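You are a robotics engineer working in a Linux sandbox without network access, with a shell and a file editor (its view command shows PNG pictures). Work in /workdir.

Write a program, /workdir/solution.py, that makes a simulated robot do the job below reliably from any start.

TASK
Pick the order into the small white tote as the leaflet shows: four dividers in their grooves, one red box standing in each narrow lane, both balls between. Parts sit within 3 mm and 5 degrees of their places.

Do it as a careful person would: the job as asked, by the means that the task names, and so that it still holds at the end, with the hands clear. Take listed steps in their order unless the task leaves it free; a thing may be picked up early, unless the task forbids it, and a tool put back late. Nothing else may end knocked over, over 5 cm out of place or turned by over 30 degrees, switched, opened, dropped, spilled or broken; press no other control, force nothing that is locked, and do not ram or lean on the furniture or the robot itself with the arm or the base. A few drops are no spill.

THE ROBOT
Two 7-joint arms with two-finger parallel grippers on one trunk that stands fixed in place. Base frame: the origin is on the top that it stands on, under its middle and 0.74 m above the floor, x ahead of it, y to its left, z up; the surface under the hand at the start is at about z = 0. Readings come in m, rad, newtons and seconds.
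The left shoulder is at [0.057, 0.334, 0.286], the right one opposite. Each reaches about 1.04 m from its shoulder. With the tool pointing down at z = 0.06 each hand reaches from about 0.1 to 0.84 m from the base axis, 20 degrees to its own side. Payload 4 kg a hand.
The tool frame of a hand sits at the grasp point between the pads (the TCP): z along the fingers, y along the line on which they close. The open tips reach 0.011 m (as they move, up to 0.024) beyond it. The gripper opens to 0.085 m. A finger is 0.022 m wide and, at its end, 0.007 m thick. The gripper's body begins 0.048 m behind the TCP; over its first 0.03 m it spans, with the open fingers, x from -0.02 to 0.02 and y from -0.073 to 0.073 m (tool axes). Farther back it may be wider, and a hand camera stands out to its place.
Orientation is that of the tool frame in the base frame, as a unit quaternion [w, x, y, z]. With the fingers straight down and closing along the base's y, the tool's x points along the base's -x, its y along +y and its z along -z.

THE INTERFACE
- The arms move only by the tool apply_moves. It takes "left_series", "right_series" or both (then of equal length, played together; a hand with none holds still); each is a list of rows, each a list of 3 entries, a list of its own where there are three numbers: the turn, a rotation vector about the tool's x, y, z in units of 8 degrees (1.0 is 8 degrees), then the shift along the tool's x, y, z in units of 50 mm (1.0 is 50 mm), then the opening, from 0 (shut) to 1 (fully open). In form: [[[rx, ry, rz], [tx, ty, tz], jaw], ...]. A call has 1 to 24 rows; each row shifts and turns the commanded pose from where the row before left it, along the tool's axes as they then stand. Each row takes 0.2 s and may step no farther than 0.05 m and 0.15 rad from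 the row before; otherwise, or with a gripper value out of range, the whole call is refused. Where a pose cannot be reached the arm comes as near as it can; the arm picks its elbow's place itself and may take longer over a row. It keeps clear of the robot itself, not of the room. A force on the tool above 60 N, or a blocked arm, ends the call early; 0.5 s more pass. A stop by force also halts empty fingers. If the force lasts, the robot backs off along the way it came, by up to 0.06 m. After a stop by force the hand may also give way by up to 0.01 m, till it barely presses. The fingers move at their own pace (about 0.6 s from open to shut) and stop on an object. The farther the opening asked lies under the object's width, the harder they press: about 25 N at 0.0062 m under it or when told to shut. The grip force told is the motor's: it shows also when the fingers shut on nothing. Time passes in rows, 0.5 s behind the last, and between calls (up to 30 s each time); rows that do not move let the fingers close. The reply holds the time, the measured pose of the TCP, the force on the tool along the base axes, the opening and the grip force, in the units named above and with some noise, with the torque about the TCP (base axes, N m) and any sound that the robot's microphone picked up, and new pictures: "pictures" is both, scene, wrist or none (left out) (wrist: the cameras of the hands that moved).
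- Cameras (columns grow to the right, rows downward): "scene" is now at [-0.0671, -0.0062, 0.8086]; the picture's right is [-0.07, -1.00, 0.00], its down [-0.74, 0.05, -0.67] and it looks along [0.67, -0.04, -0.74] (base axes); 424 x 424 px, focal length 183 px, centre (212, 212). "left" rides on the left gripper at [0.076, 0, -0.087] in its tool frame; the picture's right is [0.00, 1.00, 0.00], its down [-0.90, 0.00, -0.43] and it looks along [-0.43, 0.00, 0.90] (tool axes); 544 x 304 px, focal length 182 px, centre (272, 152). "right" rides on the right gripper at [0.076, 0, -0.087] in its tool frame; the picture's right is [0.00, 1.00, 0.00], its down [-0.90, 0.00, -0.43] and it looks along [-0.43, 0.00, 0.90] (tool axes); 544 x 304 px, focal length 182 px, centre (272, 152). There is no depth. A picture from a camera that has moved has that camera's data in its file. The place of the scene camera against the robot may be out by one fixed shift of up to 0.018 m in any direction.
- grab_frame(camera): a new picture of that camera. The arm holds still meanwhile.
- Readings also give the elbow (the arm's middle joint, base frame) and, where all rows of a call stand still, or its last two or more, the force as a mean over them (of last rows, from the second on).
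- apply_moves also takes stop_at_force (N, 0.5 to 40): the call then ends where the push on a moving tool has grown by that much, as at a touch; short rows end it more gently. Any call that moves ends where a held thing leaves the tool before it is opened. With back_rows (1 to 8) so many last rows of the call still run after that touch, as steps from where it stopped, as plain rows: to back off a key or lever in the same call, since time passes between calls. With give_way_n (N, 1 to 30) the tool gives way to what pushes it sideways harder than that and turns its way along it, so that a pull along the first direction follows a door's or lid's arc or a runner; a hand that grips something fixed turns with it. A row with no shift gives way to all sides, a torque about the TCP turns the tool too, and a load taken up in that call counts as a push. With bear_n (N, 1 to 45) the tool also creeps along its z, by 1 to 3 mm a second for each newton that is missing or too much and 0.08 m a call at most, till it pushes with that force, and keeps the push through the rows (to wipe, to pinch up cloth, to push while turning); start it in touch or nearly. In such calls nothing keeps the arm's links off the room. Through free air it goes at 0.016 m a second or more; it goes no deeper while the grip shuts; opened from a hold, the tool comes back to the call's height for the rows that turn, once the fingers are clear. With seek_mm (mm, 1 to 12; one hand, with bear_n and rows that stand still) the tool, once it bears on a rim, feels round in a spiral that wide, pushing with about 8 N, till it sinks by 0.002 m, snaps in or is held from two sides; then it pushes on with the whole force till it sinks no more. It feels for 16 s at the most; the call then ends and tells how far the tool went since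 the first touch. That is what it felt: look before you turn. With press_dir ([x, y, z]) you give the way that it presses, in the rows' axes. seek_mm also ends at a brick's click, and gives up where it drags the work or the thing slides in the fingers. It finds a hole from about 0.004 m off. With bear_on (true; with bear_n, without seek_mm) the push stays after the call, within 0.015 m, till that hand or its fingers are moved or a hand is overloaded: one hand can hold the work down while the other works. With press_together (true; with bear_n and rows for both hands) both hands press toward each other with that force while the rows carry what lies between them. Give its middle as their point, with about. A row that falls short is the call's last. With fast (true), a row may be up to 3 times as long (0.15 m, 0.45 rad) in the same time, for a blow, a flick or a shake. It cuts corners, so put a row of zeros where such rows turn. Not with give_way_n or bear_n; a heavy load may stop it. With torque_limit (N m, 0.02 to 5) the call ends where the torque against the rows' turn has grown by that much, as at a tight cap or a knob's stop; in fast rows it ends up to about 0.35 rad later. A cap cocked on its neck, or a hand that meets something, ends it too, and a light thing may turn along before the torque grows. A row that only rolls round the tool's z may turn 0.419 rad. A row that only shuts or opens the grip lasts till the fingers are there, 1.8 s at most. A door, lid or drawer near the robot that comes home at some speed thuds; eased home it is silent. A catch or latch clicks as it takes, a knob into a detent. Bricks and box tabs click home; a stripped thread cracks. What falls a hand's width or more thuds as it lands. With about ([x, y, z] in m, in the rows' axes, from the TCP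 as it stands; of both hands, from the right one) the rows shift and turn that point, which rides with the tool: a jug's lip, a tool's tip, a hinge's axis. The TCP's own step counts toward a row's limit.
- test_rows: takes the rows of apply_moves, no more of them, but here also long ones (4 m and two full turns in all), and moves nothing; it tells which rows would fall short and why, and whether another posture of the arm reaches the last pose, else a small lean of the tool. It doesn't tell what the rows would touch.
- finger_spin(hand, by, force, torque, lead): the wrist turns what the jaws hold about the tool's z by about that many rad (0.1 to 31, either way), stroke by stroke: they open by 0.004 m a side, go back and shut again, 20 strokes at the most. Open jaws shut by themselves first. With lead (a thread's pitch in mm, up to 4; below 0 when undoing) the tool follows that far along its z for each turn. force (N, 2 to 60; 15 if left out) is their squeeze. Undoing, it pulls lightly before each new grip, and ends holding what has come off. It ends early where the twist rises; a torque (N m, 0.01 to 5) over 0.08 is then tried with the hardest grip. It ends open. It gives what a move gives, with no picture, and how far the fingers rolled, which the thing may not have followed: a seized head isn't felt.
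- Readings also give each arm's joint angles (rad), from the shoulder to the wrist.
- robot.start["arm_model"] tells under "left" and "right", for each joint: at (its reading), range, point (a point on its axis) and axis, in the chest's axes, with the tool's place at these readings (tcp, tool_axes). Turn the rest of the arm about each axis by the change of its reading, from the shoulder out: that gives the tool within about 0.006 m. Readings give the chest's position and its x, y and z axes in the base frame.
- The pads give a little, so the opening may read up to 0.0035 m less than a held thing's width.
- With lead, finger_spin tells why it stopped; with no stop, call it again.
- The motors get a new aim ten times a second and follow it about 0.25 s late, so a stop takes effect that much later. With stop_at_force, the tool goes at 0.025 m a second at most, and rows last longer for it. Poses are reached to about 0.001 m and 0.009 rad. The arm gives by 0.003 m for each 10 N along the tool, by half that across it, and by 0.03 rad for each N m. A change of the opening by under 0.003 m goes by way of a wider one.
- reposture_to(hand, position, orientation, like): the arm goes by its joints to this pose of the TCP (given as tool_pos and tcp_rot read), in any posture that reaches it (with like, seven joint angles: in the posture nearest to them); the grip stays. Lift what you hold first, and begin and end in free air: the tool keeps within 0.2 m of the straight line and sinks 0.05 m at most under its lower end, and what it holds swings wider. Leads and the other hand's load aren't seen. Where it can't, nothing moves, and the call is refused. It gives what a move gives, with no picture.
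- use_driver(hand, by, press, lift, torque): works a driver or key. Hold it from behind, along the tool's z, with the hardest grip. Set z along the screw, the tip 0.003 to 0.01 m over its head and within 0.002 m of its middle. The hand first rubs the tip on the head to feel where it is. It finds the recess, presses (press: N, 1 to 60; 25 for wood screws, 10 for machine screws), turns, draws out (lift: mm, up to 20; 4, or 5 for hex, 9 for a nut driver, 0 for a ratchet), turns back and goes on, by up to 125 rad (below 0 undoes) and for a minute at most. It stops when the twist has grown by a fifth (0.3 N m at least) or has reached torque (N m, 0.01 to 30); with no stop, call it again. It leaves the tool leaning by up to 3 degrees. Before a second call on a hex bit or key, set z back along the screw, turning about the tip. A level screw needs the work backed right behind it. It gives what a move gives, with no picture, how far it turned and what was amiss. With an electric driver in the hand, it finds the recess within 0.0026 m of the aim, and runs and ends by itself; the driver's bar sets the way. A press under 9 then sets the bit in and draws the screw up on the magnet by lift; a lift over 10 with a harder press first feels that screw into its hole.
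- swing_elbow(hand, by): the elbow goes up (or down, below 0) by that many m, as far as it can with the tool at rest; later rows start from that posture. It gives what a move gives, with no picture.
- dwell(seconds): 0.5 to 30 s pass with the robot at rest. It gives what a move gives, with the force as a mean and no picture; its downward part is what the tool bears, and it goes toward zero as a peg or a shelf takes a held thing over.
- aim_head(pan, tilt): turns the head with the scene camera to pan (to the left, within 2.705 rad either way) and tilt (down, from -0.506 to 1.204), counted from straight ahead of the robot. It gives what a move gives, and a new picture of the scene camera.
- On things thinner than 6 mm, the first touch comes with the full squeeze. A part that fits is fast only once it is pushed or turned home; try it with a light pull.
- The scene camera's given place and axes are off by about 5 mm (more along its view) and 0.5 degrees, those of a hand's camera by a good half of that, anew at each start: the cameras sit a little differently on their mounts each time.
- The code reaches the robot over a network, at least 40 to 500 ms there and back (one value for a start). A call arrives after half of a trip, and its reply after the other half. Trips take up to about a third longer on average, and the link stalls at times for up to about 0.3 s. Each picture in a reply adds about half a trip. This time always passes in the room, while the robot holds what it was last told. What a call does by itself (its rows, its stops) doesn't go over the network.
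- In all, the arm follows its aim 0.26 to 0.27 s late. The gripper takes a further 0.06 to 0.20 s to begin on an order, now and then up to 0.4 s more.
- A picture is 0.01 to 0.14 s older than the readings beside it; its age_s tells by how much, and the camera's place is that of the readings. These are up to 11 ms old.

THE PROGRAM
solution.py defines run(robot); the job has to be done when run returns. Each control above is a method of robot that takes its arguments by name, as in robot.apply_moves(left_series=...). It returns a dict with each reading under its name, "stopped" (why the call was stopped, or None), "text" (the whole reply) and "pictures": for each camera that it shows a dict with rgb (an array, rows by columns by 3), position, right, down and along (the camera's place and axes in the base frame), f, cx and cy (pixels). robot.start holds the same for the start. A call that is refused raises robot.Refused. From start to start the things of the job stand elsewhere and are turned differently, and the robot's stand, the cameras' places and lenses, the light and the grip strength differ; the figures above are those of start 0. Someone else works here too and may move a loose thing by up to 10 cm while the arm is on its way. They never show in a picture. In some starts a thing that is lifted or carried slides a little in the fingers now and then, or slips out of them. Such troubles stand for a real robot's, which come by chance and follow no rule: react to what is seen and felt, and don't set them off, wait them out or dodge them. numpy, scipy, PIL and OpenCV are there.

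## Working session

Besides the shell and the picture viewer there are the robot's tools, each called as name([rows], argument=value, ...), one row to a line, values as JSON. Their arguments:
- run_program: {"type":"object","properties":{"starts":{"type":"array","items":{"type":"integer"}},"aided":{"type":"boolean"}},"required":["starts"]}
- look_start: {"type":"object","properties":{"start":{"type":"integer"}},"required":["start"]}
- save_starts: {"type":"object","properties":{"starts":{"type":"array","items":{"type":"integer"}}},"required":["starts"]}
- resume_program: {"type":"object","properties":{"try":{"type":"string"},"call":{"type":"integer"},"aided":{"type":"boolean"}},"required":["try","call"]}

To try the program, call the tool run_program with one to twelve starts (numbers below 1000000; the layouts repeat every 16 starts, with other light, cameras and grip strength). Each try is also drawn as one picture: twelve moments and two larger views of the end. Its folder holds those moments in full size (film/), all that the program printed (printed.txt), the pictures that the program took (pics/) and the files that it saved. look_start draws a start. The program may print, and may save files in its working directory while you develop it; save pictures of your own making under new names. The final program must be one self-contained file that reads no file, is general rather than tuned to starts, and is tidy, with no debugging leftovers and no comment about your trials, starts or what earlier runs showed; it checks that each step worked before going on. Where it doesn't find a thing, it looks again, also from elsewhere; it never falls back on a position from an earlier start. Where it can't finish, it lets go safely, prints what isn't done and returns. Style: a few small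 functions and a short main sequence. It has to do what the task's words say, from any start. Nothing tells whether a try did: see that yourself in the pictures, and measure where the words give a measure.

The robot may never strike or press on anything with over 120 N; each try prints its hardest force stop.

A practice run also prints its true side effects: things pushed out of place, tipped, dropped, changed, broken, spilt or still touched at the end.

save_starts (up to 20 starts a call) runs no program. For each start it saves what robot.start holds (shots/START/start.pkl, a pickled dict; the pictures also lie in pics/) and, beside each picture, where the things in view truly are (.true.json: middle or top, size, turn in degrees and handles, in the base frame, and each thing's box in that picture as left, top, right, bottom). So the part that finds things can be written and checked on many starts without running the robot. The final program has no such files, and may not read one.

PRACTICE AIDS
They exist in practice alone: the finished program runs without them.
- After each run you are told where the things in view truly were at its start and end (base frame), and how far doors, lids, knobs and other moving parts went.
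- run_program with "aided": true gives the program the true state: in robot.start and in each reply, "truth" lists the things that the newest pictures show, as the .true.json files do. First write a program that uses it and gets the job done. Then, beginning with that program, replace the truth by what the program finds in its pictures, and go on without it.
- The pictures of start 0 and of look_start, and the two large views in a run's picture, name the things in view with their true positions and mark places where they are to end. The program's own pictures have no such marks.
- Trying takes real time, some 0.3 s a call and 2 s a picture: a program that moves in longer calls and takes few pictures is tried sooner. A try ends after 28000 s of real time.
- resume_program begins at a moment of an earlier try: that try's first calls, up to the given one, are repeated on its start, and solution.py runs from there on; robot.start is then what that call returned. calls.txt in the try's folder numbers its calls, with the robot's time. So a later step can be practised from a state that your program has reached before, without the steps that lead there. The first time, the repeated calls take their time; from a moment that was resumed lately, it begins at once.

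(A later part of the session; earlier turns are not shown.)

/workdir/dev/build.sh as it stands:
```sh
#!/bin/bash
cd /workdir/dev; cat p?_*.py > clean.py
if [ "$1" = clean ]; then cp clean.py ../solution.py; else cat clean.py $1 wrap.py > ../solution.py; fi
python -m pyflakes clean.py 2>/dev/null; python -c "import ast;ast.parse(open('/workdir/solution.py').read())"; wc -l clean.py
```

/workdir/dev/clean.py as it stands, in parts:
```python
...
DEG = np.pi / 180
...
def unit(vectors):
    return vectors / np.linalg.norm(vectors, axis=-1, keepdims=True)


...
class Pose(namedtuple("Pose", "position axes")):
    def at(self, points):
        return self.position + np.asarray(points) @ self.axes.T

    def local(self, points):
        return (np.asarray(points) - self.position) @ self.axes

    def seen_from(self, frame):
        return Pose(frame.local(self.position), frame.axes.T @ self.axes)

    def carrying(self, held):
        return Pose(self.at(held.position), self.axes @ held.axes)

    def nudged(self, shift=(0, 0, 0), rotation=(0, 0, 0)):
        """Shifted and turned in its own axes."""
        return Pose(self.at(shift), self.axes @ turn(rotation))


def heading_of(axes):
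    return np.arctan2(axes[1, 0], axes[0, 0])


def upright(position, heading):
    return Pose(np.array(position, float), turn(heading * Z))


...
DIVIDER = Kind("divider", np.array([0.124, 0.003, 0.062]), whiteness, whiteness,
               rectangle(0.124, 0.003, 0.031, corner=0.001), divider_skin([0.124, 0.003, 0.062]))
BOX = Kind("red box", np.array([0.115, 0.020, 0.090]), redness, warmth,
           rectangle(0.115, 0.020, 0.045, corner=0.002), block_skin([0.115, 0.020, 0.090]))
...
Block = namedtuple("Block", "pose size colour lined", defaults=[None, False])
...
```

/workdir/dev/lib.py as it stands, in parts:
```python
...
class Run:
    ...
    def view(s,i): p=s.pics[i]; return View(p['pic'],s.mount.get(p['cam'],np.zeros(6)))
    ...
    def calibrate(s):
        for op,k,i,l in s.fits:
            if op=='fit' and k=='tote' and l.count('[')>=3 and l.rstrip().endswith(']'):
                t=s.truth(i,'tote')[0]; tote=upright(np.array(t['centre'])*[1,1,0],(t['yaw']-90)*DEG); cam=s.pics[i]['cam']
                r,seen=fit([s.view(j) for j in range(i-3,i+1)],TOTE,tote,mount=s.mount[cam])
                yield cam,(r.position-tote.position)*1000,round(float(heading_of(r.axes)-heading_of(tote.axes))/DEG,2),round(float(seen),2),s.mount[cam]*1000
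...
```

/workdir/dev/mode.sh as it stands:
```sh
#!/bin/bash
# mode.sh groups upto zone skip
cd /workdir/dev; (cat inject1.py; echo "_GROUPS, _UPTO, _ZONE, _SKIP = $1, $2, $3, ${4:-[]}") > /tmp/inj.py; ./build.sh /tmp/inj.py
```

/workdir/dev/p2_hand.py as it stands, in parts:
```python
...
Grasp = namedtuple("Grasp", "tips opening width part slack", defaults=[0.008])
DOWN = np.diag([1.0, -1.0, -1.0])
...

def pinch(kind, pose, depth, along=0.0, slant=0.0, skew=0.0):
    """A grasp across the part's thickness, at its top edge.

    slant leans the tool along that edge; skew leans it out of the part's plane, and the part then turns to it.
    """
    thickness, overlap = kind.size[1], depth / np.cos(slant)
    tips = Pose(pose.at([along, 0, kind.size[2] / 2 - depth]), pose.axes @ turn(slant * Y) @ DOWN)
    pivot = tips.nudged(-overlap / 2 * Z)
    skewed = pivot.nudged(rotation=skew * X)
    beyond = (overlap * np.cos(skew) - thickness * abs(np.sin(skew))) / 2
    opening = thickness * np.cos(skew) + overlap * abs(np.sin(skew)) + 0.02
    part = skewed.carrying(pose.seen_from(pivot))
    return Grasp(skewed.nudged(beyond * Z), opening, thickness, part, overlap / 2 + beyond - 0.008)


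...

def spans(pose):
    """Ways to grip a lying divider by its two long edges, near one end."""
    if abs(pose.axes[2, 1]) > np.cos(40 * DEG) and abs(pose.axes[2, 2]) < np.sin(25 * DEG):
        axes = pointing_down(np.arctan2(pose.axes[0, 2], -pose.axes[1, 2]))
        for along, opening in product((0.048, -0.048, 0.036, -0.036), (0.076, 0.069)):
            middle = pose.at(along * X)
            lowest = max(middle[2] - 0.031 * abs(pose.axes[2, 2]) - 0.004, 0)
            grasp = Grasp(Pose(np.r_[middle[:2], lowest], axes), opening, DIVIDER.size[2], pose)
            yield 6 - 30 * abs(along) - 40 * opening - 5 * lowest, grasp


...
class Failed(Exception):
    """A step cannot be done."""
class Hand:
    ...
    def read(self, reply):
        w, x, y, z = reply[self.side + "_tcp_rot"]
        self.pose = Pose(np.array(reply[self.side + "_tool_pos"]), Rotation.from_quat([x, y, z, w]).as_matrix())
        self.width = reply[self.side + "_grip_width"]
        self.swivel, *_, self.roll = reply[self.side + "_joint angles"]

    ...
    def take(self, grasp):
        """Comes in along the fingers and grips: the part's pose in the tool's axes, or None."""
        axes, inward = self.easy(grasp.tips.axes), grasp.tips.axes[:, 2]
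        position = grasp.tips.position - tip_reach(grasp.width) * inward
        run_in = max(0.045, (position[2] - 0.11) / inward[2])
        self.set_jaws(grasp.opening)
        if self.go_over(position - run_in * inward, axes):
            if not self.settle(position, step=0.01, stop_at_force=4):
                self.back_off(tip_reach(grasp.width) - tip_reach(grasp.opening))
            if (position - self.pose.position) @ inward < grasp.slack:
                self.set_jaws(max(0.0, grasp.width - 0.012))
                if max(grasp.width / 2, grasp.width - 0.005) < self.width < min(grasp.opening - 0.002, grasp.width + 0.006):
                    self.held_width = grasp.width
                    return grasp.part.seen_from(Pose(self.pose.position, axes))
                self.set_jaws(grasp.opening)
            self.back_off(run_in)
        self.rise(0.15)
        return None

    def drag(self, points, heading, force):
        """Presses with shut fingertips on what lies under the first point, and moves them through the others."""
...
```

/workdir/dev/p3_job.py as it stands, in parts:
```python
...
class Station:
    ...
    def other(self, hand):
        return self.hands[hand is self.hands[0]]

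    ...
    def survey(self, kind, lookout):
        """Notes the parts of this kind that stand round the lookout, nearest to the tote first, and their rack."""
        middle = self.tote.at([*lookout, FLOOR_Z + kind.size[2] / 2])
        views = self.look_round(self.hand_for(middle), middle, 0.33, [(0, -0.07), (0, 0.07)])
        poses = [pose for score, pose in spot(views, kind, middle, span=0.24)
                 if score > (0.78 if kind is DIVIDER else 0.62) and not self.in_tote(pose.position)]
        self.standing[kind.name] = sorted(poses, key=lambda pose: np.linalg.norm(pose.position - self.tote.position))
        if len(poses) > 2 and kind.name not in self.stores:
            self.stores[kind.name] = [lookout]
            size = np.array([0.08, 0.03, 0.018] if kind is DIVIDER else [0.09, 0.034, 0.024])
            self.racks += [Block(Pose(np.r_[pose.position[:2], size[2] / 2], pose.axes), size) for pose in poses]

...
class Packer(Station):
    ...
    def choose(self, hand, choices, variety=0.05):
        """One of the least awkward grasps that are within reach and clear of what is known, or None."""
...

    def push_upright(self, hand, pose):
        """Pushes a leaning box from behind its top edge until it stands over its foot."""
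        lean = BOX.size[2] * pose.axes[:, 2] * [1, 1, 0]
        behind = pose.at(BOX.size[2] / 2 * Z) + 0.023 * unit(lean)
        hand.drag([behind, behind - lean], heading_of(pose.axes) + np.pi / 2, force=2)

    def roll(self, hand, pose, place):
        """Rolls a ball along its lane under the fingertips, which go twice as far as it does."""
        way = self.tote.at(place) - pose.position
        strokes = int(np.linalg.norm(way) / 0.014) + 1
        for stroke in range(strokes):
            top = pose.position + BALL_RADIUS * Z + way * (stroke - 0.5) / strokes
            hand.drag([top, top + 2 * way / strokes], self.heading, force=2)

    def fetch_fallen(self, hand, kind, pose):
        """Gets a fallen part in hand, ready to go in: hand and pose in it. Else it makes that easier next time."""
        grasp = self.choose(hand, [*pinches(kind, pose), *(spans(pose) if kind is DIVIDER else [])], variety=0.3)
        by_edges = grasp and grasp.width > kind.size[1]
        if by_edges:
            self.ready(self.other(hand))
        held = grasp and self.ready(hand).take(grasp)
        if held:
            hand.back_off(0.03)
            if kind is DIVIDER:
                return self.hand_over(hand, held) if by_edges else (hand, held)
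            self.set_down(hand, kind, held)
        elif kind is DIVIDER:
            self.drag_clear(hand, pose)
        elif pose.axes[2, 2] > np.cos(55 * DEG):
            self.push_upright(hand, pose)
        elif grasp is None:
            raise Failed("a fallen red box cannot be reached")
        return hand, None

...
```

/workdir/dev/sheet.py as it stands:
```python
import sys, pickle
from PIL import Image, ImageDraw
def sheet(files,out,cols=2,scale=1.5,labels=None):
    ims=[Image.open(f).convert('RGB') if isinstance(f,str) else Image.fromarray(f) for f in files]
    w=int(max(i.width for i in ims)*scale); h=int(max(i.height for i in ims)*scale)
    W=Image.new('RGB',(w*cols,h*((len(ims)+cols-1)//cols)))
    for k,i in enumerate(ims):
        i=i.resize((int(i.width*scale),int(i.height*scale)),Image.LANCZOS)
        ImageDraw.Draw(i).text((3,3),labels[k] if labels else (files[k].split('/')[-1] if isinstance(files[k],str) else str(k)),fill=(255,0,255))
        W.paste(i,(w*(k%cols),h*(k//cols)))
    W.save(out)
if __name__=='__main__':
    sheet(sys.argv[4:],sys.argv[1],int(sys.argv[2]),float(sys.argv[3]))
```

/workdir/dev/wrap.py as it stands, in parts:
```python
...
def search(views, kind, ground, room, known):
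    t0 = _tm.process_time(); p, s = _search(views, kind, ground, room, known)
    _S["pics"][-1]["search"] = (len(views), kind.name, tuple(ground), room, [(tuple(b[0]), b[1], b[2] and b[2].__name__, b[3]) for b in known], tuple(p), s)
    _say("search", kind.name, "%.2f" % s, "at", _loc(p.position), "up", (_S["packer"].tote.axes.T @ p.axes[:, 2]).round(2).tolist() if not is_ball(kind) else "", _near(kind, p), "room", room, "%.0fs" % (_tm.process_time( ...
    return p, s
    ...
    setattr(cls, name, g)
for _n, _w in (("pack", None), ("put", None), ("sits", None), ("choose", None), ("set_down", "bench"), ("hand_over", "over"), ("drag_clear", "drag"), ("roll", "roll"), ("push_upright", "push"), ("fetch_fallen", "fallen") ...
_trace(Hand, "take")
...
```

View /workdir/runs/022_start41/film.png

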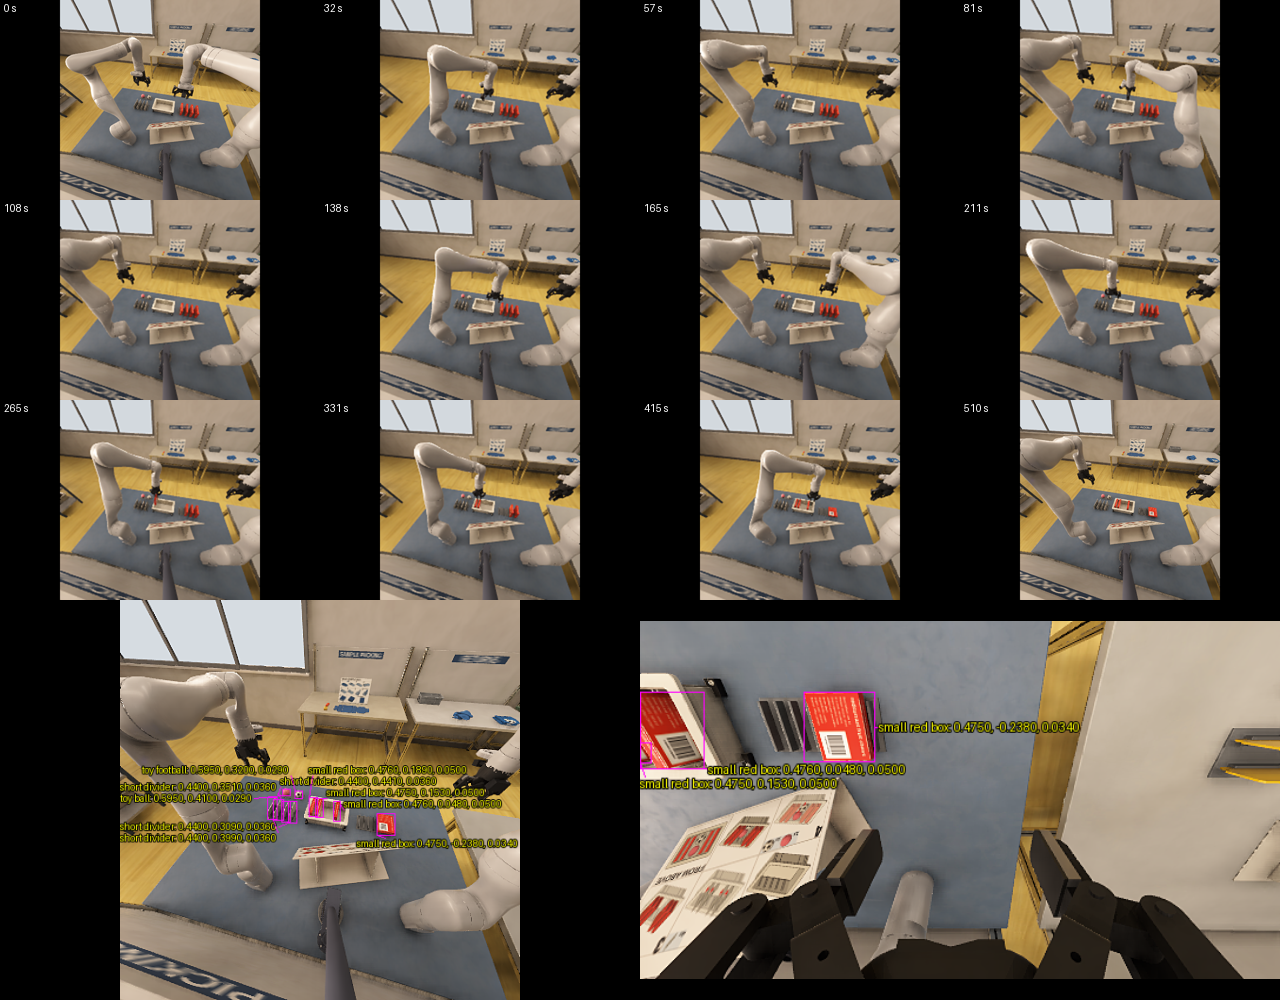

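```bash
cd /workdir/dev; python - <<'E'
s=open('p2_hand.py').read()
a=s.index("def pinch("); b=s.index("def spans(")
s=s[:a]+'''def pinch(kind, pose, depth, along=0.0, skew=0.0):
    """A grasp across the part's thickness, at its top edge.

    skew leans the tool out of the part's plane; the part then turns to the fingers.
    """
    thickness, cos, sin = kind.size[1], np.cos(skew), abs(np.sin(skew))
    pivot = Pose(pose.at([along, 0, (kind.size[2] - depth) / 2]), pose.axes @ DOWN)
    skewed, beyond = pivot.nudged(rotation=skew * X), (depth * cos - thickness * sin) / 2
    part = skewed.carrying(pose.seen_from(pivot))
    return Grasp(skewed.nudged(beyond * Z), thickness * cos + depth * sin + 0.02, thickness, part, depth / 2 + beyond - 0.008)


def pinches(kind, pose):
    """Ways to pinch a fallen part, each with how awkward it is."""
    tops = [pose] if kind is DIVIDER else [pose, pose.nudged(rotation=np.pi * Y)]
    alongs = (0, 0.03, -0.03) + (0.045, -0.045) * (kind is BOX)
    for top, depth, along, skew in product(tops, (0.036, 0.029, 0.022, 0.016), alongs, np.arange(-40, 41, 10) * DEG):
        grasp = pinch(kind, top, depth, along, skew)
        if grasp.slack > 0.002:
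            yield 1.5 * skew ** 2 + 6 * abs(along) + 0.025 / (grasp.slack + 0.008), grasp


'''+s[b:]
s=s.replace("< self.width < min(grasp.opening - 0.002, grasp.width + 0.006):","< self.width < (grasp.width + grasp.opening) / 2:")
open('p2_hand.py','w').write(s)
s=open('p3_job.py').read()
a=s.index("    def push_upright"); b=s.index("    def roll(")
s=s[:a]+'''    def shift_box(self, hand, pose):
        """Pushes a leaning box upright from behind its top edge; slides a lying one till its end overhangs the rack."""
        lean = BOX.size[2] * pose.axes[:, 2] * [1, 1, 0]
        if pose.axes[2, 2] > np.cos(55 * DEG):
            start = pose.at(BOX.size[2] / 2 * Z) + 0.023 * unit(lean)
            hand.drag([start, start - lean], heading_of(pose.axes) + np.pi / 2, force=2)
        else:
            start, way = pose.position + 0.012 * Z, np.clip(0.028 - self.tote.local(pose.position)[0], 0, 0.06)
            hand.drag([start, start + way * self.tote.axes[:, 0]], self.heading + np.pi / 2, force=4)

'''+s[b:]
s=s.replace("""        elif pose.axes[2, 2] > np.cos(55 * DEG):
            self.push_upright(hand, pose)
        elif grasp is None:
            raise Failed("a fallen red box cannot be reached")
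""","""        else:
            self.shift_box(hand, pose)
""")
s=s.replace("[0.09, 0.034, 0.024]","[0.1, 0.034, 0.024]")
open('p3_job.py','w').write(s)
s=open('wrap.py').read()
s=s.replace('("push_upright", "push")','("shift_box", "shift")')
open('wrap.py','w').write(s)
E
cat > t_choose.py <<'E'
exec(open('/workdir/dev/clean.py').read())
np.set_printoptions(suppress=True,precision=2,linewidth=180)
class R:
    start={s+k:v for s in('left','right') for k,v in {'_tcp_rot':[0,0,1,0],'_tool_pos':[.4,0,.3],'_grip_width':.085,'_joint angles':[0]*7}.items()}
for name,tote in (('y+.1',upright([.475,.1,0],0)),('y0',upright([.475,0,0],0)),('y-.1',upright([.475,-.1,0],0)),('L6',upright([.407,.23,0],-45*DEG))):
    p=Packer(R); p.tote=tote; size=np.array([.1,.034,.024])
    p.racks=[Block(tote.nudged([0,y,.012]),size) for y in (-.207,-.262,-.317,-.372)]
    for y,z,tilt in ((-.168,.026,22),(-.162,.03,7),(-.2,.034,0),(-.27,.034,0),(-.34,.034,0),(-.42,.026,-22)):
        out=[]
        for x in (0,.028):
            pose=tote.nudged([x,y,z],(90-tilt)*DEG*X)
            if pose.axes[2,2]<0: pose=pose.nudged(rotation=np.pi*X)
            hand=min(p.hands,key=lambda h:max(np.linalg.norm((q-h.shoulder)[:2]) for q in (pose.position,tote.at([0,-.0875,0]))))
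            for h in (hand,p.other(hand)):
                g=p.choose(h,pinches(BOX,pose),0.3)
                out.append(h.side[0]+(':--' if g is None else ':%s %d'%((tote.axes.T@g.tips.axes[:,2])[1:],1000*g.slack+8)))
        print(name,y,tilt,*out,sep=' | ')
E
./build.sh; python t_choose.py
```

```text
978 clean.py
y+.1 | -0.168 | 22 | r:-- | l:-- | r:[ 0.74 -0.67] 31 | l:--
y+.1 | -0.162 | 7 | r:-- | l:-- | r:[ 0.8 -0.6] 28 | l:--
y+.1 | -0.2 | 0 | r:-- | l:-- | r:[ 0.77 -0.64] 25 | l:--
y+.1 | -0.27 | 0 | r:-- | l:-- | r:[ 0.77 -0.64] 25 | l:--
y+.1 | -0.34 | 0 | r:-- | l:-- | r:[ 0.77 -0.64] 25 | l:[-0.77 -0.64] 25
y+.1 | -0.42 | -22 | r:-- | l:-- | r:[-0.74 -0.67] 31 | l:[-0.62 -0.79] 28
y0 | -0.168 | 22 | r:-- | l:-- | r:[ 0.74 -0.67] 31 | l:--
y0 | -0.162 | 7 | r:-- | l:-- | r:[ 0.8 -0.6] 28 | l:--
y0 | -0.2 | 0 | r:-- | l:-- | r:[ 0.77 -0.64] 25 | l:--
y0 | -0.27 | 0 | r:-- | l:-- | r:[ 0.77 -0.64] 25 | l:--
y0 | -0.34 | 0 | r:-- | l:-- | r:[ 0.77 -0.64] 25 | l:[-0.77 -0.64] 25
y0 | -0.42 | -22 | r:-- | l:-- | r:[-0.74 -0.67] 31 | l:[-0.74 -0.67] 31
y-.1 | -0.168 | 22 | r:-- | l:-- | r:[ 0.74 -0.67] 31 | l:--
y-.1 | -0.162 | 7 | r:-- | l:-- | r:[ 0.8 -0.6] 28 | l:--
y-.1 | -0.2 | 0 | r:-- | l:-- | r:[ 0.77 -0.64] 25 | l:--
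y-.1 | -0.27 | 0 | r:-- | l:-- | r:[ 0.77 -0.64] 25 | l:--
y-.1 | -0.34 | 0 | r:-- | l:-- | r:[ 0.77 -0.64] 25 | l:[-0.77 -0.64] 19
y-.1 | -0.42 | -22 | r:-- | l:-- | r:[-0.74 -0.67] 31 | l:--
L6 | -0.168 | 22 | l:-- | r:-- | l:[ 0.74 -0.67] 31 | r:[ 0.62 -0.79] 28
L6 | -0.162 | 7 | l:-- | r:-- | l:[ 0.68 -0.73] 25 | r:[ 0.68 -0.73] 25
L6 | -0.2 | 0 | l:-- | r:-- | l:[ 0.77 -0.64] 25 | r:[ 0.77 -0.64] 25
L6 | -0.27 | 0 | l:-- | r:-- | l:[ 0.77 -0.64] 25 | r:[ 0.77 -0.64] 25
L6 | -0.34 | 0 | l:-- | r:-- | l:[ 0.77 -0.64] 25 | r:[ 0.77 -0.64] 25
L6 | -0.42 | -22 | l:-- | r:-- | l:[-0.74 -0.67] 31 | r:[-0.47 -0.88] 25
```

```bash
cd /workdir/dev; ./mode.sh "[(4,8)]" 8 "(0.13,0.3)" "[0,1,2,3]"
```

```text
978 clean.py
```

run_program(starts=[40,41,43,47,38,54], aided=true)

```text
start 40: the program ran to its end; ended at 414 s after 266 calls; force stops 0; side effects: none; picture: runs/023_start40/film.png
truly, at the start (base frame, m): short divider middle [0.44, 0.209, 0.036], turned 90.0 degrees; short divider middle [0.44, 0.251, 0.036], turned 90.0 degrees; short divider middle [0.44, 0.299, 0.036], turned 90.0 degrees; short divider middle [0.44, 0.341, 0.036], turned 90.0 degrees; small red box middle [0.475, -0.372, 0.05], turned -180.0 degrees; small red box middle [0.475, -0.317, 0.05], turned -180.0 degrees; small red box middle [0.475, -0.262, 0.05], turned -180.0 degrees; small red box middle [0.475, -0.207, 0.05], turned -180.0 degrees; toy football middle [0.595, 0.22, 0.029], turned 100.0 degrees; toy ball middle [0.595, 0.31, 0.029], turned 100.0 degrees; small order tote middle [0.475, 0.0, 0.038], turned 90.0 degrees; leaflet middle [0.208, 0.033, 0.133], turned 97.0 degrees
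truly, at the end (base frame, m): short divider middle [0.44, 0.209, 0.036], turned 90.0 degrees; short divider middle [0.44, 0.251, 0.036], turned 90.0 degrees; short divider middle [0.44, 0.299, 0.036], turned 90.0 degrees; short divider middle [0.44, 0.341, 0.036], turned 90.0 degrees; small red box middle [0.475, -0.052, 0.05], turned -180.0 degrees; small red box middle [0.475, 0.052, 0.05], turned -180.0 degrees; small red box middle [0.475, -0.086, 0.05], turned 180.0 degrees; small red box middle [0.475, 0.089, 0.05], turned -180.0 degrees; toy football middle [0.595, 0.22, 0.029], turned 100.0 degrees; toy ball middle [0.595, 0.31, 0.029], turned 100.0 degrees
 405.9 EV off[0, 3, 0] miss R DROP-220 SLIP(put) R R fallen bench R elbow 0.49
 410.2 END d[-35, 139, 0] d[-35, 181, 0] d[-35, 229, 0] d[-35, 271, 0] r1 r1 r2 r2 f[91, 220, -1] p[149, 310, -1]

start 41: the program ran to its end; ended at 265 s after 132 calls; force stops 0; side effects: none; picture: runs/023_start41/film.png
truly, at the start (base frame, m): short divider middle [0.44, 0.309, 0.036], turned 90.0 degrees; short divider middle [0.44, 0.351, 0.036], turned 90.0 degrees; short divider middle [0.44, 0.399, 0.036], turned 90.0 degrees; short divider middle [0.44, 0.441, 0.036], turned 90.0 degrees; small red box middle [0.475, -0.273, 0.05], turned 180.0 degrees; small red box middle [0.475, -0.218, 0.05], turned 180.0 degrees; small red box middle [0.475, -0.163, 0.05], turned 180.0 degrees; small red box middle [0.475, -0.108, 0.05], turned 180.0 degrees; toy football middle [0.595, 0.32, 0.029], turned 100.0 degrees; toy ball middle [0.595, 0.41, 0.029], turned 100.0 degrees; leaflet middle [0.215, -0.021, 0.133], turned 108.0 degrees; small order tote middle [0.475, 0.1, 0.038], turned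 90.0 degrees
truly, at the end (base frame, m): short divider middle [0.44, 0.309, 0.036], turned 90.0 degrees; short divider middle [0.44, 0.351, 0.036], turned 90.0 degrees; short divider middle [0.44, 0.399, 0.036], turned 90.0 degrees; short divider middle [0.44, 0.441, 0.036], turned 90.0 degrees; small red box middle [0.475, -0.273, 0.05], turned 180.0 degrees; small red box middle [0.475, 0.141, 0.05], turned 180.0 degrees; small red box middle [0.475, 0.187, 0.05], turned 180.0 degrees; small red box middle [0.464, -0.053, 0.044], turned 180.0 degrees; toy football middle [0.595, 0.32, 0.029], turned 100.0 degrees; toy ball middle [0.595, 0.41, 0.029], turned 100.0 degrees
n.py", line 587, in park
    self.rise(0.31)
    ~~~~~~~~~^^^^^^
  File "solution.py", line 528, in rise
    self.move(self.in_reach(np.r_[self.pose.position[:2], height], self.axes), **how)
    ~~~~~~~~~^^^^^^^^^^^^^^^^^^^^^^^^^^^^^^^^^^^^^^^^^^^^^^^^^^^^^^^^^^^^^^^^^^^^^^^^
  File "solution.py", line 1068, in _lmove
    try: return _move(s, position, axes, **k)
                ~~~~~^^^^^^^^^^^^^^^^^^^^^^^^
  File "solution.py", line 996, in _drop_move
    r = _mv(s, *a, **k)
  File "solution.py", line 499, in move
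    return self.move(position, axes, step, **feel)
           ~~~~~~~~~^^^^^^^^^^^^^^^^^^^^^^^^^^^^^^
TypeError: _lmove() takes from 2 to 3 positional arguments but 4 were given

 249.5 EV DROP-163 SLIP(put) R SLIP(put) tool elbow 0.51
 260.3 END d[-36, 139, 0] d[-36, 181, 0] d[-36, 229, 0] d[-37, 271, 0] r[2, -285, 0] r[0, -12, 0] r1 r[-10, -66, -6] f[90, 221, -1] p[148, 311, -1]

start 43: the program ran to its end; ended at 913 s after 556 calls; force stops 0; side effects: none; picture: runs/023_start43/film.png
truly, at the start (base frame, m): short divider middle [0.44, 0.209, 0.036], turned 90.0 degrees; short divider middle [0.44, 0.251, 0.036], turned 90.0 degrees; short divider middle [0.44, 0.299, 0.036], turned 90.0 degrees; short divider middle [0.44, 0.341, 0.036], turned 90.0 degrees; small red box middle [0.475, -0.372, 0.05], turned -180.0 degrees; small red box middle [0.475, -0.317, 0.05], turned -180.0 degrees; small red box middle [0.475, -0.262, 0.05], turned -180.0 degrees; small red box middle [0.475, -0.207, 0.05], turned -180.0 degrees; toy football middle [0.595, 0.22, 0.029], turned 100.0 degrees; toy ball middle [0.595, 0.31, 0.029], turned 100.0 degrees; small order tote middle [0.475, 0.0, 0.038], turned 90.0 degrees; leaflet middle [0.212, 0.048, 0.133], turned 85.0 degrees
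truly, at the end (base frame, m): short divider middle [0.44, 0.209, 0.036], turned 90.0 degrees; short divider middle [0.44, 0.251, 0.036], turned 90.0 degrees; short divider middle [0.44, 0.299, 0.036], turned 90.0 degrees; short divider middle [0.44, 0.341, 0.036], turned 90.0 degrees; small red box middle [0.476, -0.052, 0.05], turned 180.0 degrees; small red box middle [0.642, 0.044, 0.01], turned 180.0 degrees; small red box middle [0.476, 0.053, 0.05], turned -180.0 degrees; small red box middle [0.475, 0.088, 0.05], turned 180.0 degrees; toy football middle [0.595, 0.22, 0.029], turned 100.0 degrees; toy ball middle [0.595, 0.31, 0.029], turned 100.0 degrees
 904.5 EV R R DROP-149 SLIP(put) R fallen bench fallen shift fallen shift fallen shift fallen shift fallen shift fallen shift fallen shift fallen shift fallen shift FAILED(me to sit at its place) elbow 0.45
 909.3 END d[-36, 139, 0] d[-36, 181, 0] d[-36, 229, 0] d[-36, 271, 0] r1 r[167, -8, -40] r1 r1 f[90, 220, -1] p[148, 310, -1]

start 47: the program ran to its end; ended at 475 s after 301 calls; force stops 0; side effects: none; picture: runs/023_start47/film.png
truly, at the start (base frame, m): short divider middle [0.44, 0.109, 0.036], turned 90.0 degrees; short divider middle [0.44, 0.151, 0.036], turned 90.0 degrees; short divider middle [0.44, 0.199, 0.036], turned 90.0 degrees; short divider middle [0.44, 0.241, 0.036], turned 90.0 degrees; small red box middle [0.475, -0.473, 0.05], turned 180.0 degrees; small red box middle [0.475, -0.418, 0.05], turned 180.0 degrees; small red box middle [0.475, -0.363, 0.05], turned 180.0 degrees; small red box middle [0.475, -0.308, 0.05], turned 180.0 degrees; toy football middle [0.595, 0.12, 0.029], turned 100.0 degrees; toy ball middle [0.595, 0.21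, 0.029], turned 100.0 degrees; leaflet middle [0.208, 0.03, 0.133], turned 80.0 degrees; small order tote middle [0.475, -0.1, 0.038], turned 90.0 degrees
truly, at the end (base frame, m): short divider middle [0.44, 0.109, 0.036], turned 90.0 degrees; short divider middle [0.44, 0.151, 0.036], turned 90.0 degrees; short divider middle [0.44, 0.199, 0.036], turned 90.0 degrees; short divider middle [0.44, 0.241, 0.036], turned 90.0 degrees; small red box middle [0.476, -0.152, 0.05], turned 180.0 degrees; small red box middle [0.474, -0.188, 0.05], turned 180.0 degrees; small red box middle [0.475, -0.048, 0.05], turned 180.0 degrees; small red box middle [0.476, -0.012, 0.05], turned 180.0 degrees; toy football middle [0.595, 0.12, 0.029], turned 100.0 degrees; toy ball middle [0.595, 0.21, 0.029], turned 100.0 degrees
 467.7 EV tool SLIP(put) R R DROP-256 SLIP(put) R fallen shift fallen bench R elbow 0.48
 471.3 END d[-36, 139, 0] d[-36, 181, 0] d[-36, 229, 0] d[-36, 271, 0] r1 r1 r1 r1 f[90, 220, -1] p[148, 310, -1]

start 38: the program ran to its end; ended at 1029 s after 569 calls; force stops 0; side effects: none; picture: runs/023_start38/film.png
truly, at the start (base frame, m): short divider middle [0.53, 0.402, 0.036], turned 45.0 degrees; short divider middle [0.559, 0.432, 0.036], turned 45.0 degrees; short divider middle [0.594, 0.466, 0.036], turned 45.0 degrees; short divider middle [0.623, 0.495, 0.036], turned 45.0 degrees; small red box middle [0.143, -0.034, 0.05], turned 135.0 degrees; small red box middle [0.182, 0.005, 0.05], turned 135.0 degrees; small red box middle [0.221, 0.044, 0.05], turned 135.0 degrees; small red box middle [0.26, 0.083, 0.05], turned 135.0 degrees; toy football middle [0.647, 0.3, 0.029], turned 55.0 degrees; toy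 ball middle [0.711, 0.364, 0.029], turned 55.0 degrees; small order tote middle [0.407, 0.23, 0.038], turned 45.0 degrees; leaflet middle [0.246, 0.54, 0.133], turned 42.0 degrees
truly, at the end (base frame, m): short divider middle [0.53, 0.402, 0.036], turned 45.0 degrees; short divider middle [0.559, 0.432, 0.036], turned 45.0 degrees; short divider middle [0.594, 0.466, 0.036], turned 45.0 degrees; short divider middle [0.623, 0.495, 0.036], turned 45.0 degrees; small red box middle [0.371, 0.193, 0.05], turned 135.0 degrees; small red box middle [0.524, 0.108, 0.01], turned 141.0 degrees; small red box middle [0.445, 0.268, 0.05], turned 135.0 degrees; small red box middle [0.469, 0.292, 0.05], turned 135.0 degrees; toy football middle [0.647, 0.3, 0.029], turned 55.0 degrees; toy ball middle [0.711, 0.364, 0.029], turned 55.0 degrees; leaflet middle [0.246, 0.54, 0.133], turned 42.0 degrees; small order tote middle [0.408, 0.231, 0.038], turned 45.0 degrees
1021.7 EV R R DROP-160 SLIP(put) R fallen bench tool SLIP(set_down) off[-5, -72, -13] fallen miss shift fallen bench fallen shift fallen shift fallen shift fallen shift fallen shift fallen shift fallen shift FAILED(me to sit at its place) elbow 0.48
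1025.3 END d[-36, 137, 0] d[-37, 179, 0] d[-36, 228, 0] d[-36, 269, 0] r1 r[169, 48, -40] r0 r1 f[90, 218, -1] p[148, 309, -1]

start 54: the program ran to its end; ended at 666 s after 411 calls; force stops 0; side effects: none; picture: runs/023_start54/film.png
truly, at the start (base frame, m): short divider middle [0.53, 0.402, 0.036], turned 45.0 degrees; short divider middle [0.559, 0.432, 0.036], turned 45.0 degrees; short divider middle [0.593, 0.466, 0.036], turned 45.0 degrees; short divider middle [0.623, 0.496, 0.036], turned 45.0 degrees; small red box middle [0.143, -0.034, 0.05], turned 135.0 degrees; small red box middle [0.182, 0.005, 0.05], turned 135.0 degrees; small red box middle [0.221, 0.044, 0.05], turned 135.0 degrees; small red box middle [0.26, 0.083, 0.05], turned 135.0 degrees; toy football middle [0.647, 0.301, 0.029], turned 55.0 degrees; toy ball middle [0.711, 0.364, 0.029], turned 55.0 degrees; small order tote middle [0.407, 0.23, 0.038], turned 45.0 degrees; leaflet middle [0.246, 0.54, 0.133], turned 42.0 degrees
truly, at the end (base frame, m): short divider middle [0.53, 0.402, 0.036], turned 45.0 degrees; short divider middle [0.559, 0.432, 0.036], turned 45.0 degrees; short divider middle [0.593, 0.466, 0.036], turned 45.0 degrees; short divider middle [0.623, 0.496, 0.036], turned 45.0 degrees; small red box middle [0.345, 0.167, 0.05], turned 135.0 degrees; small red box middle [0.372, 0.193, 0.05], turned 133.0 degrees; small red box middle [0.445, 0.268, 0.05], turned 135.0 degrees; small red box middle [0.469, 0.292, 0.05], turned 135.0 degrees; toy football middle [0.647, 0.301, 0.029], turned 55.0 degrees; toy ball middle [0.711, 0.364, 0.029], turned 55.0 degrees; leaflet middle [0.246, 0.54, 0.133], turned 42.0 degrees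; small order tote middle [0.407, 0.23, 0.038], turned 45.0 degrees
 659.8 EV R off[1, 3, 0] miss off[1, 3, 0] miss off[1, 3, 0] miss off[0, 3, 0] miss off[1, 3, 0] miss off[1, 2, 0] miss R R DROP-230 SLIP(put) fallen shift fallen shift fallen shift fallen shift fallen bench R elbow 0.52
 663.3 END d[-35, 139, 0] d[-35, 180, 0] d[-35, 228, 0] d[-35, 271, 0] r1 r2 r1 r0 f[91, 220, -1] p[149, 310, -1]
```

```bash
cd /workdir; sed -i 's/return self.move(position, axes, step, \*\*feel)/return self.move(position, axes, step=step, **feel)/' dev/p2_hand.py; for r in 43 38 40; do echo == $r; awk '/> set_down/{k=1} k&&k<18{print; k++}' runs/023_start$r/log.txt | grep -vE "pic" | cut -c1-135 | tail -15; done; echo; awk '/> sits/{n++} n==2' runs/023_start54/log.txt | cut -c1-150 | head -22
```

```text
== 43
 315.7 > set_down #202 right red box
 317.9    #203 r [  -0.6 -235.3  235. ] err [-0.3 -0.8 -0.6] w 21.9 j7 0.41 F [ 0.4 -0.1  0. ]  
 321.0    #204 r [164.2  -2.6 240. ] err [0.3 0.7 1.6] w 21.9 j7 -0.50 F [ 1.  -0.6 -1.5]  
 325.6    #205 r [169.9   0.7 141.3] err [-1.  -1.5 -0.1] w 21.9 j7 -0.48 F [-0.3 -1.1 -0.5] 5 
 326.4    #206 r [169.9   0.7 141.3] err [ 1.1  0.5 -0.2] w 21.9 j7 -0.49 F [-0.4 -0.2 -1.3] 5 
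 327.2    #207 r [169.9   0.7 141.3] err [-0.1  0.4  0.7] w 21.9 j7 -0.49 F [-0.2  0.8 -0.2] 5 
 329.7    TEXT touch
 329.7    #208 r [169.9   0.7  76.3] err [-0.3  0.2 27.4] w 21.9 j7 -0.48 F [0.2 0.1 0.7] 3 
 329.7    HELD [(array([170.4,  14.4,  46. ]), 70, 180.0)]
 331.0    #210 r [169.6   0.9 103.7] err [-1.  -0.2 -0.1] w 25.6 j7 -0.48 F [ 0.4 -0.7  1. ]  
 332.5    TEXT touch
 332.5    #211 r [168.6   0.7  85.6] err [0.3 1.2 7.6] w 26.4 j7 -0.49 F [-0.3  0.1 -0.8] 4 
 332.5    HELD [(array([170.4,  15.4,  45. ]), 67, 180.0)]
 333.6    #213 r [168.9   1.9  93.2] err [0.5 0.6 3.9] w 23.4 j7 -0.48 F [-0.2  0.7  3.6]  
== 38
 390.7 search red box 0.20 at [  1.  -99.3  58.5] up [1.0, -0.01, -0.0] err [-33.6 -33.    8.5] yaw -0.8 tilt 90 room (0.045, 0.1, 0.09
 517.3 > set_down #297 left red box
 518.9    #298 l [  63.1 -224.3  235. ] err [-0.7 -2.8 -1.8] w 21.3 j7 -0.90 F [ 0.1  0.5 -0.7]  
 521.9    #299 l [214.7   0.7 240. ] err [-3.8 -0.1  1. ] w 21.3 j7 0.06 F [-0.1 -0.6 -0.6]  
 526.7    #300 l [214.7   0.7 142.9] err [3.5 2.2 1.6] w 21.3 j7 0.01 F [-0.7 -0.2 -1. ] 5 
 527.9    #301 l [214.7   0.7 142.9] err [1.1 0.1 0.3] w 21.3 j7 0.00 F [-0.6 -1.1 -1. ] 5 
 528.9    #302 l [214.7   0.7 142.9] err [-0.2 -0.2 -0.1] w 21.3 j7 0.00 F [-0.9  0.1  0.6] 5 
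 531.5    TEXT touch
 531.5    #303 l [214.7   0.7  77.9] err [-0.4 -0.1 27.7] w 21.3 j7 -0.02 F [0.5 0.5 0.3] 3 
 531.5    HELD [(array([171.3,  14.5,  46. ]), 70, 134.0)]
 533.3    #305 l [214.6   0.3 105.6] err [ 0.1 -1.   0. ] w 26.2 j7 -0.02 F [0.3 0.4 0. ]  
 535.0    #306 l [215.4  -0.3  87.6] err [0.5 0.3 0.4] w 26.2 j7 -0.03 F [-0.6 -0.6 -0.6] 4 
 535.0    HELD [(array([171.4,  -2.5,  10. ]), 0, 141.0)]
 536.9    #308 l [215.5   0.3  88. ] err [ 0.  -0.1 -0.1] w 8.1 j7 -0.03 F [0.2 0.2 1.1]  
 536.9    HELD [(array([171.4,  -2.5,  10. ]), 0, 141.0)]
== 40
 334.9 > set_down #219 right red box
 336.5    #220 r [ -63.4 -227.4  235. ] err [-1.2  0.9  0.9] w 19.6 j7 0.73 F [-0.1  0.8 -0.8]  
 338.9    #221 r [124.3   3.2 240. ] err [ 0.6 -0.2 -2.2] w 19.6 j7 -0.51 F [ 0.6  0.3 -0.8]  
 343.8    #222 r [124.3   3.2 132.1] err [-1.7 -2.5  0.6] w 19.6 j7 -0.50 F [ 0.7 -0.4 -0.6] 5 
 344.6    #223 r [124.3   3.2 132.1] err [-0.2  0.3  0. ] w 19.6 j7 -0.50 F [ 0.   0.4 -0.6] 5 
 347.1    TEXT touch
 347.1    #224 r [124.3   3.2  67.1] err [ 0.2  1.6 29.8] w 19.6 j7 -0.50 F [-0.1 -0.2 -0.2] 3 
 347.1    HELD [(array([169.2,   5.4,  48. ]), 90, 180.0)]
 348.5    #226 r [124.5   4.9  96.9] err [ 0.1 -0.1  0. ] w 26.6 j7 -0.50 F [-0.6  0.6 -0.2]  
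 349.9    #227 r [124.6   4.8  78.9] err [ 0.1 -0.9 -0.8] w 26.6 j7 -0.49 F [-0.7  0.4 -0.3] 4 
 349.9    HELD [(array([168.2,   4.4,  45. ]), 90, -180.0)]
 351.3    #229 r [124.7   3.9  78.1] err [0.2 0.2 0.5] w 19.3 j7 -0.49 F [0.  0.7 0.8]  
 351.3    HELD [(array([169.2,   4.4,  45. ]), 90, -180.0)]
 352.6    #231 r [124.9   4.1  78.6] err [ 0.  -0.1 -0.2] w 50.3 j7 -0.49 F [-0.1 -1.  -0.3]  

 131.2 > sits #82 red box
 131.2 > take #82
 133.4    #83 l [-19.1  52.5 207.4] err [0. 0. 0.] w 25.9 j7 0.58 F [-0.7  0.6  0.5]  
 134.5    #84 l [  1.1  55.  150. ] err [ 1.3 -0.6  0.4] w 25.9 j7 0.52 F [ 0.6  0.5 -0.9]  
 135.5    #85 l [  1.1  55.  144.8] err [-0.2  0.6  0.8] w 25.9 j7 0.52 F [-0.1  0.5  0.6] 5 
 136.5    #86 l [  1.1  55.  144.8] err [ 0.2 -0.4  0.7] w 25.9 j7 0.52 F [ 0.4 -0.4 -0.1] 5 
 138.9    TEXT touch
 138.9    #87 l [ 1.1 55.  99.8] err [-1.3  0.4 13.1] w 25.9 j7 0.50 F [0.  0.9 0.9] 4 
 139.8    #88 l [ -0.1  54.4 113.2] err [ 0.1  0.  -0.3] w 25.9 j7 0.50 F [-1.1  0.4  1.5]  
 141.2    #89 l [ -0.   54.5 157.9] err [ 0.3 -0.7 -0.2] w 25.9 j7 0.53 F [-0.2  0.2 -0.1]  
 142.2    #90 l [  0.6  54.2 158. ] err [-0.1  0.  -0.7] w 25.9 j7 0.53 F [-0.4  0.7  0.1]  
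 143.5    #91 l [-19.   52.5 208. ] err [-0.4  0.   0.4] w 25.9 j7 0.58 F [ 0.1 -0.5 -0.8]  
 144.7    pic 14 left
 144.7 fit tote [407.2 230.7   0. ] -45.09 seen 0.80 moved [-0.1 -0.1  0. ] err [0.2 0.7 0. ] yaw -0.1 tilt 0
 144.7 fit red box [446.7 269.   50. ] -45.51 seen 0.82 moved [2.2 1.2 0. ] err [ 1.7  1.  -0. ] yaw -0.5 tilt 90
```

```bash
cd /workdir/dev; cat > t_held.py <<'E'
exec(open('/workdir/dev/lib.py').read())
ims=[]; cases=[]
for name in sys.argv[1:]:
    r=Run(name); list(r.calibrate()); last=None; new=False
    for l in r.log:
        m=re.search(r'pic (\d+) (\w+)',l)
        if m: last=int(m[1])
        if 'grasp (' in l: g=l
        if '> set_down' in l: new=True
        if 'HELD' in l and new:
            new=False; p=r.pics[last]; print(name,l,p['state'][p['cam']+'_grip_width'],g[15:]); v=r.view(last)
            ims.append((v.rgb[:,122:422]*255).astype(np.uint8))
cv2.imwrite('/tmp/s.png',np.hstack(ims)[...,::-1])
E
python t_held.py 023_start43 023_start38 023_start40 023_start47 023_start54
```

```text
023_start43  329.7    HELD [(array([170.4,  14.4,  46. ]), 70, 180.0)] 0.0219  (array([  -0. , -208.6,   38.7]), [-0.0, 0.5, -0.87], np.float64(0.049), np.float64(0.02), 'part at', array([-0., -0., 32.]))
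023_start38  531.5    HELD [(array([171.3,  14.5,  46. ]), 70, 134.0)] 0.0213  (array([  63.7, -197.8,   35. ]), [-0.01, 0.51, -0.86], np.float64(0.049), np.float64(0.02), 'part at', array([-45.,   0.,  32.]))
023_start40  347.1    HELD [(array([169.2,   5.4,  48. ]), 90, 180.0)] 0.0196  (array([ -61.4, -190.6,   25.6]), [0.03, 0.71, -0.71], np.float64(0.052), np.float64(0.02), 'part at', array([45. ,  0. , 22.9]))
023_start47  427.0    HELD [(array([168.7,   6.5,  48. ]), 98, -180.0)] 0.0203  (array([  71. , -244.6,   33.7]), [0.01, 0.72, -0.69], np.float64(0.058), np.float64(0.02), 'part at', array([45. , -0. , 19.6]))
023_start54  615.4    HELD [(array([168.3,   3.6,  47. ]), 91, 135.0)] 0.0196  (array([  61.7, -179. ,   21.9]), [-0.32, 0.56, -0.77], np.float64(0.054), np.float64(0.02), 'part at', array([45. ,  0. , 25.8]))
```

View /tmp/s.png

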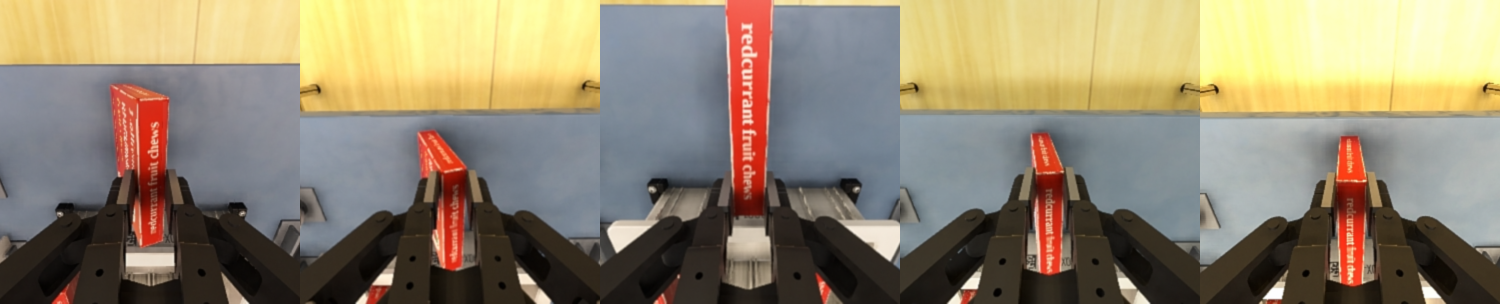

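```bash
cd /workdir; awk '/> fetch_fallen/{n++} n>=1' runs/023_start54/log.txt | grep -E "grasp|bear|0.06, 0.06|> shift|reach" | cut -c1-170 | head -24; grep -E "0.06, 0.06" runs/023_start54/log.txt | head -1 | cut -c1-170; echo; awk '/> fetch_fallen/{n++} n>=2 && n<=3' runs/023_start38/log.txt | grep -E "grasp|bear|0.06, 0.06|> shift|reach|touch| 4 $| 2 $" | cut -c1-170 | head -16
```

```text
 321.1    grasp None
 321.1 > shift_box #218 left
 343.1    #224 l [  28.  -170.4   65.1] err [ 0.3 -0.7  0.1] w 0.2 j7 0.84 F [-1.3  0.9  2.8]  bear
 384.6 search red box 0.90 at [   6.2 -169.1   23.4] up [0.32, -0.93, 0.19] err [ 0.3  1.9 -4.6] yaw -1.0 tilt 163 room (0.06, 0.06, 0.03) 6s
 384.6    grasp None
 384.6 > shift_box #253 left
 405.4    #260 l [  28.  -169.1   64.8] err [ 0.6 -0.6 -0.2] w 0.0 j7 0.80 F [-1.   1.9  4.1]  bear
 449.2 search red box 0.92 at [   7.3 -169.6   24.4] up [0.33, -0.93, 0.18] err [-0.4  1.8 -3.6] yaw -1.5 tilt 163 room (0.06, 0.06, 0.03) 7s
 449.2    grasp None
 449.2 > shift_box #289 left
 470.0    #295 l [  28.  -169.6   65.1] err [ 0.1 -0.1 -0.4] w 0.1 j7 0.74 F [-1.8  1.9  3.6]  bear
 513.0 search red box 0.91 at [   7.5 -170.5   24. ] up [0.36, -0.92, 0.18] err [-0.8  3.  -4. ] yaw -0.7 tilt 163 room (0.06, 0.06, 0.03) 8s
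 513.0    grasp None
 513.0 > shift_box #324 left
 533.5    #329 l [  28.  -170.5   65.2] err [-0.8  1.2 -0.1] w 0.1 j7 0.70 F [-0.5  1.7  3.1]  bear
 576.2 search red box 0.92 at [   9.8 -171.    24.6] up [-0.39, 0.9, -0.18] err [ 0.5  2.  -3.4] yaw 0.1 tilt 163 room (0.06, 0.06, 0.03) 8s
 576.2    grasp (array([  61.7, -179. ,   21.9]), [-0.32, 0.56, -0.77], np.float64(0.054), np.float64(0.02), 'part at', array([45. ,  0. , 25.8]))
 321.1 search red box 0.89 at [ -12.8 -170.4   25.8] up [0.31, -0.92, 0.21] err [ 0.9  1.5 -2.2] yaw -0.5 tilt 163 room (0.06, 0.06, 0.03) 7s

 408.3    grasp (array([  25.2, -180.9,   48. ]), [0.13, 0.69, -0.71], np.float64(0.052), np.float64(0.02), 'part at', array([-30. ,  -0. ,  22.9]))
 427.7    TEXT touch
 427.7    #248 l [  22.1 -197.3   64.9] err [-5.8 -2.8  6.2] w 52.1 j7 -1.80 F [-0.3 -0.2  0.7] 4 
 434.9 > shift_box #253 left
 446.7    TEXT touch
 446.7    #258 l [  -4.8 -159.2   52.9] err [-0.3 -0.3  7.9] w 0.0 j7 0.64 F [-0.6 -0.4  1.9] 4 
 449.7    #259 l [  28.  -159.2   60.8] err [-0.4 -0.9  0.4] w 0.0 j7 0.69 F [-1.1  1.2  3.4]  bear
 494.8 search red box 0.88 at [  18.5 -167.    25.8] up [-0.01, 0.94, -0.33] err [-1.5 -0.   0.8] yaw -0.0 tilt 20 room (0.06, 0.06, 0.03) 8s
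 494.8    grasp (array([  63.7, -197.8,   35. ]), [-0.01, 0.51, -0.86], np.float64(0.049), np.float64(0.02), 'part at', array([-45.,   0.,  32.]))
 512.9    #293 l [  63.9 -209.9   55.5] err [ 0.8 -1.9  0.5] w 49.4 j7 -1.22 F [ 0.  -0.3 -0.4] 4 
 513.9    #294 l [  63.9 -209.9   55.5] err [-0.5  0.2 -1.1] w 49.4 j7 -1.23 F [ 0.4 -0.5 -0.6] 4 
 514.9    #295 l [  63.9 -209.9   55.5] err [-0.2  0.2  0.5] w 49.4 j7 -1.23 F [-0.5  0.2  0. ] 4 
 531.5    TEXT touch
 535.0    #306 l [215.4  -0.3  87.6] err [0.5 0.3 0.4] w 26.2 j7 -0.03 F [-0.6 -0.6 -0.6] 4 
 588.4 search red box 0.82 at [171.2  -2.8  14.5] up [-0.1, 0.99, -0.09] err [-0.3 -0.1  4.5] yaw -0.4 tilt 0 room (0.06, 0.06, 0.03) 7s
```

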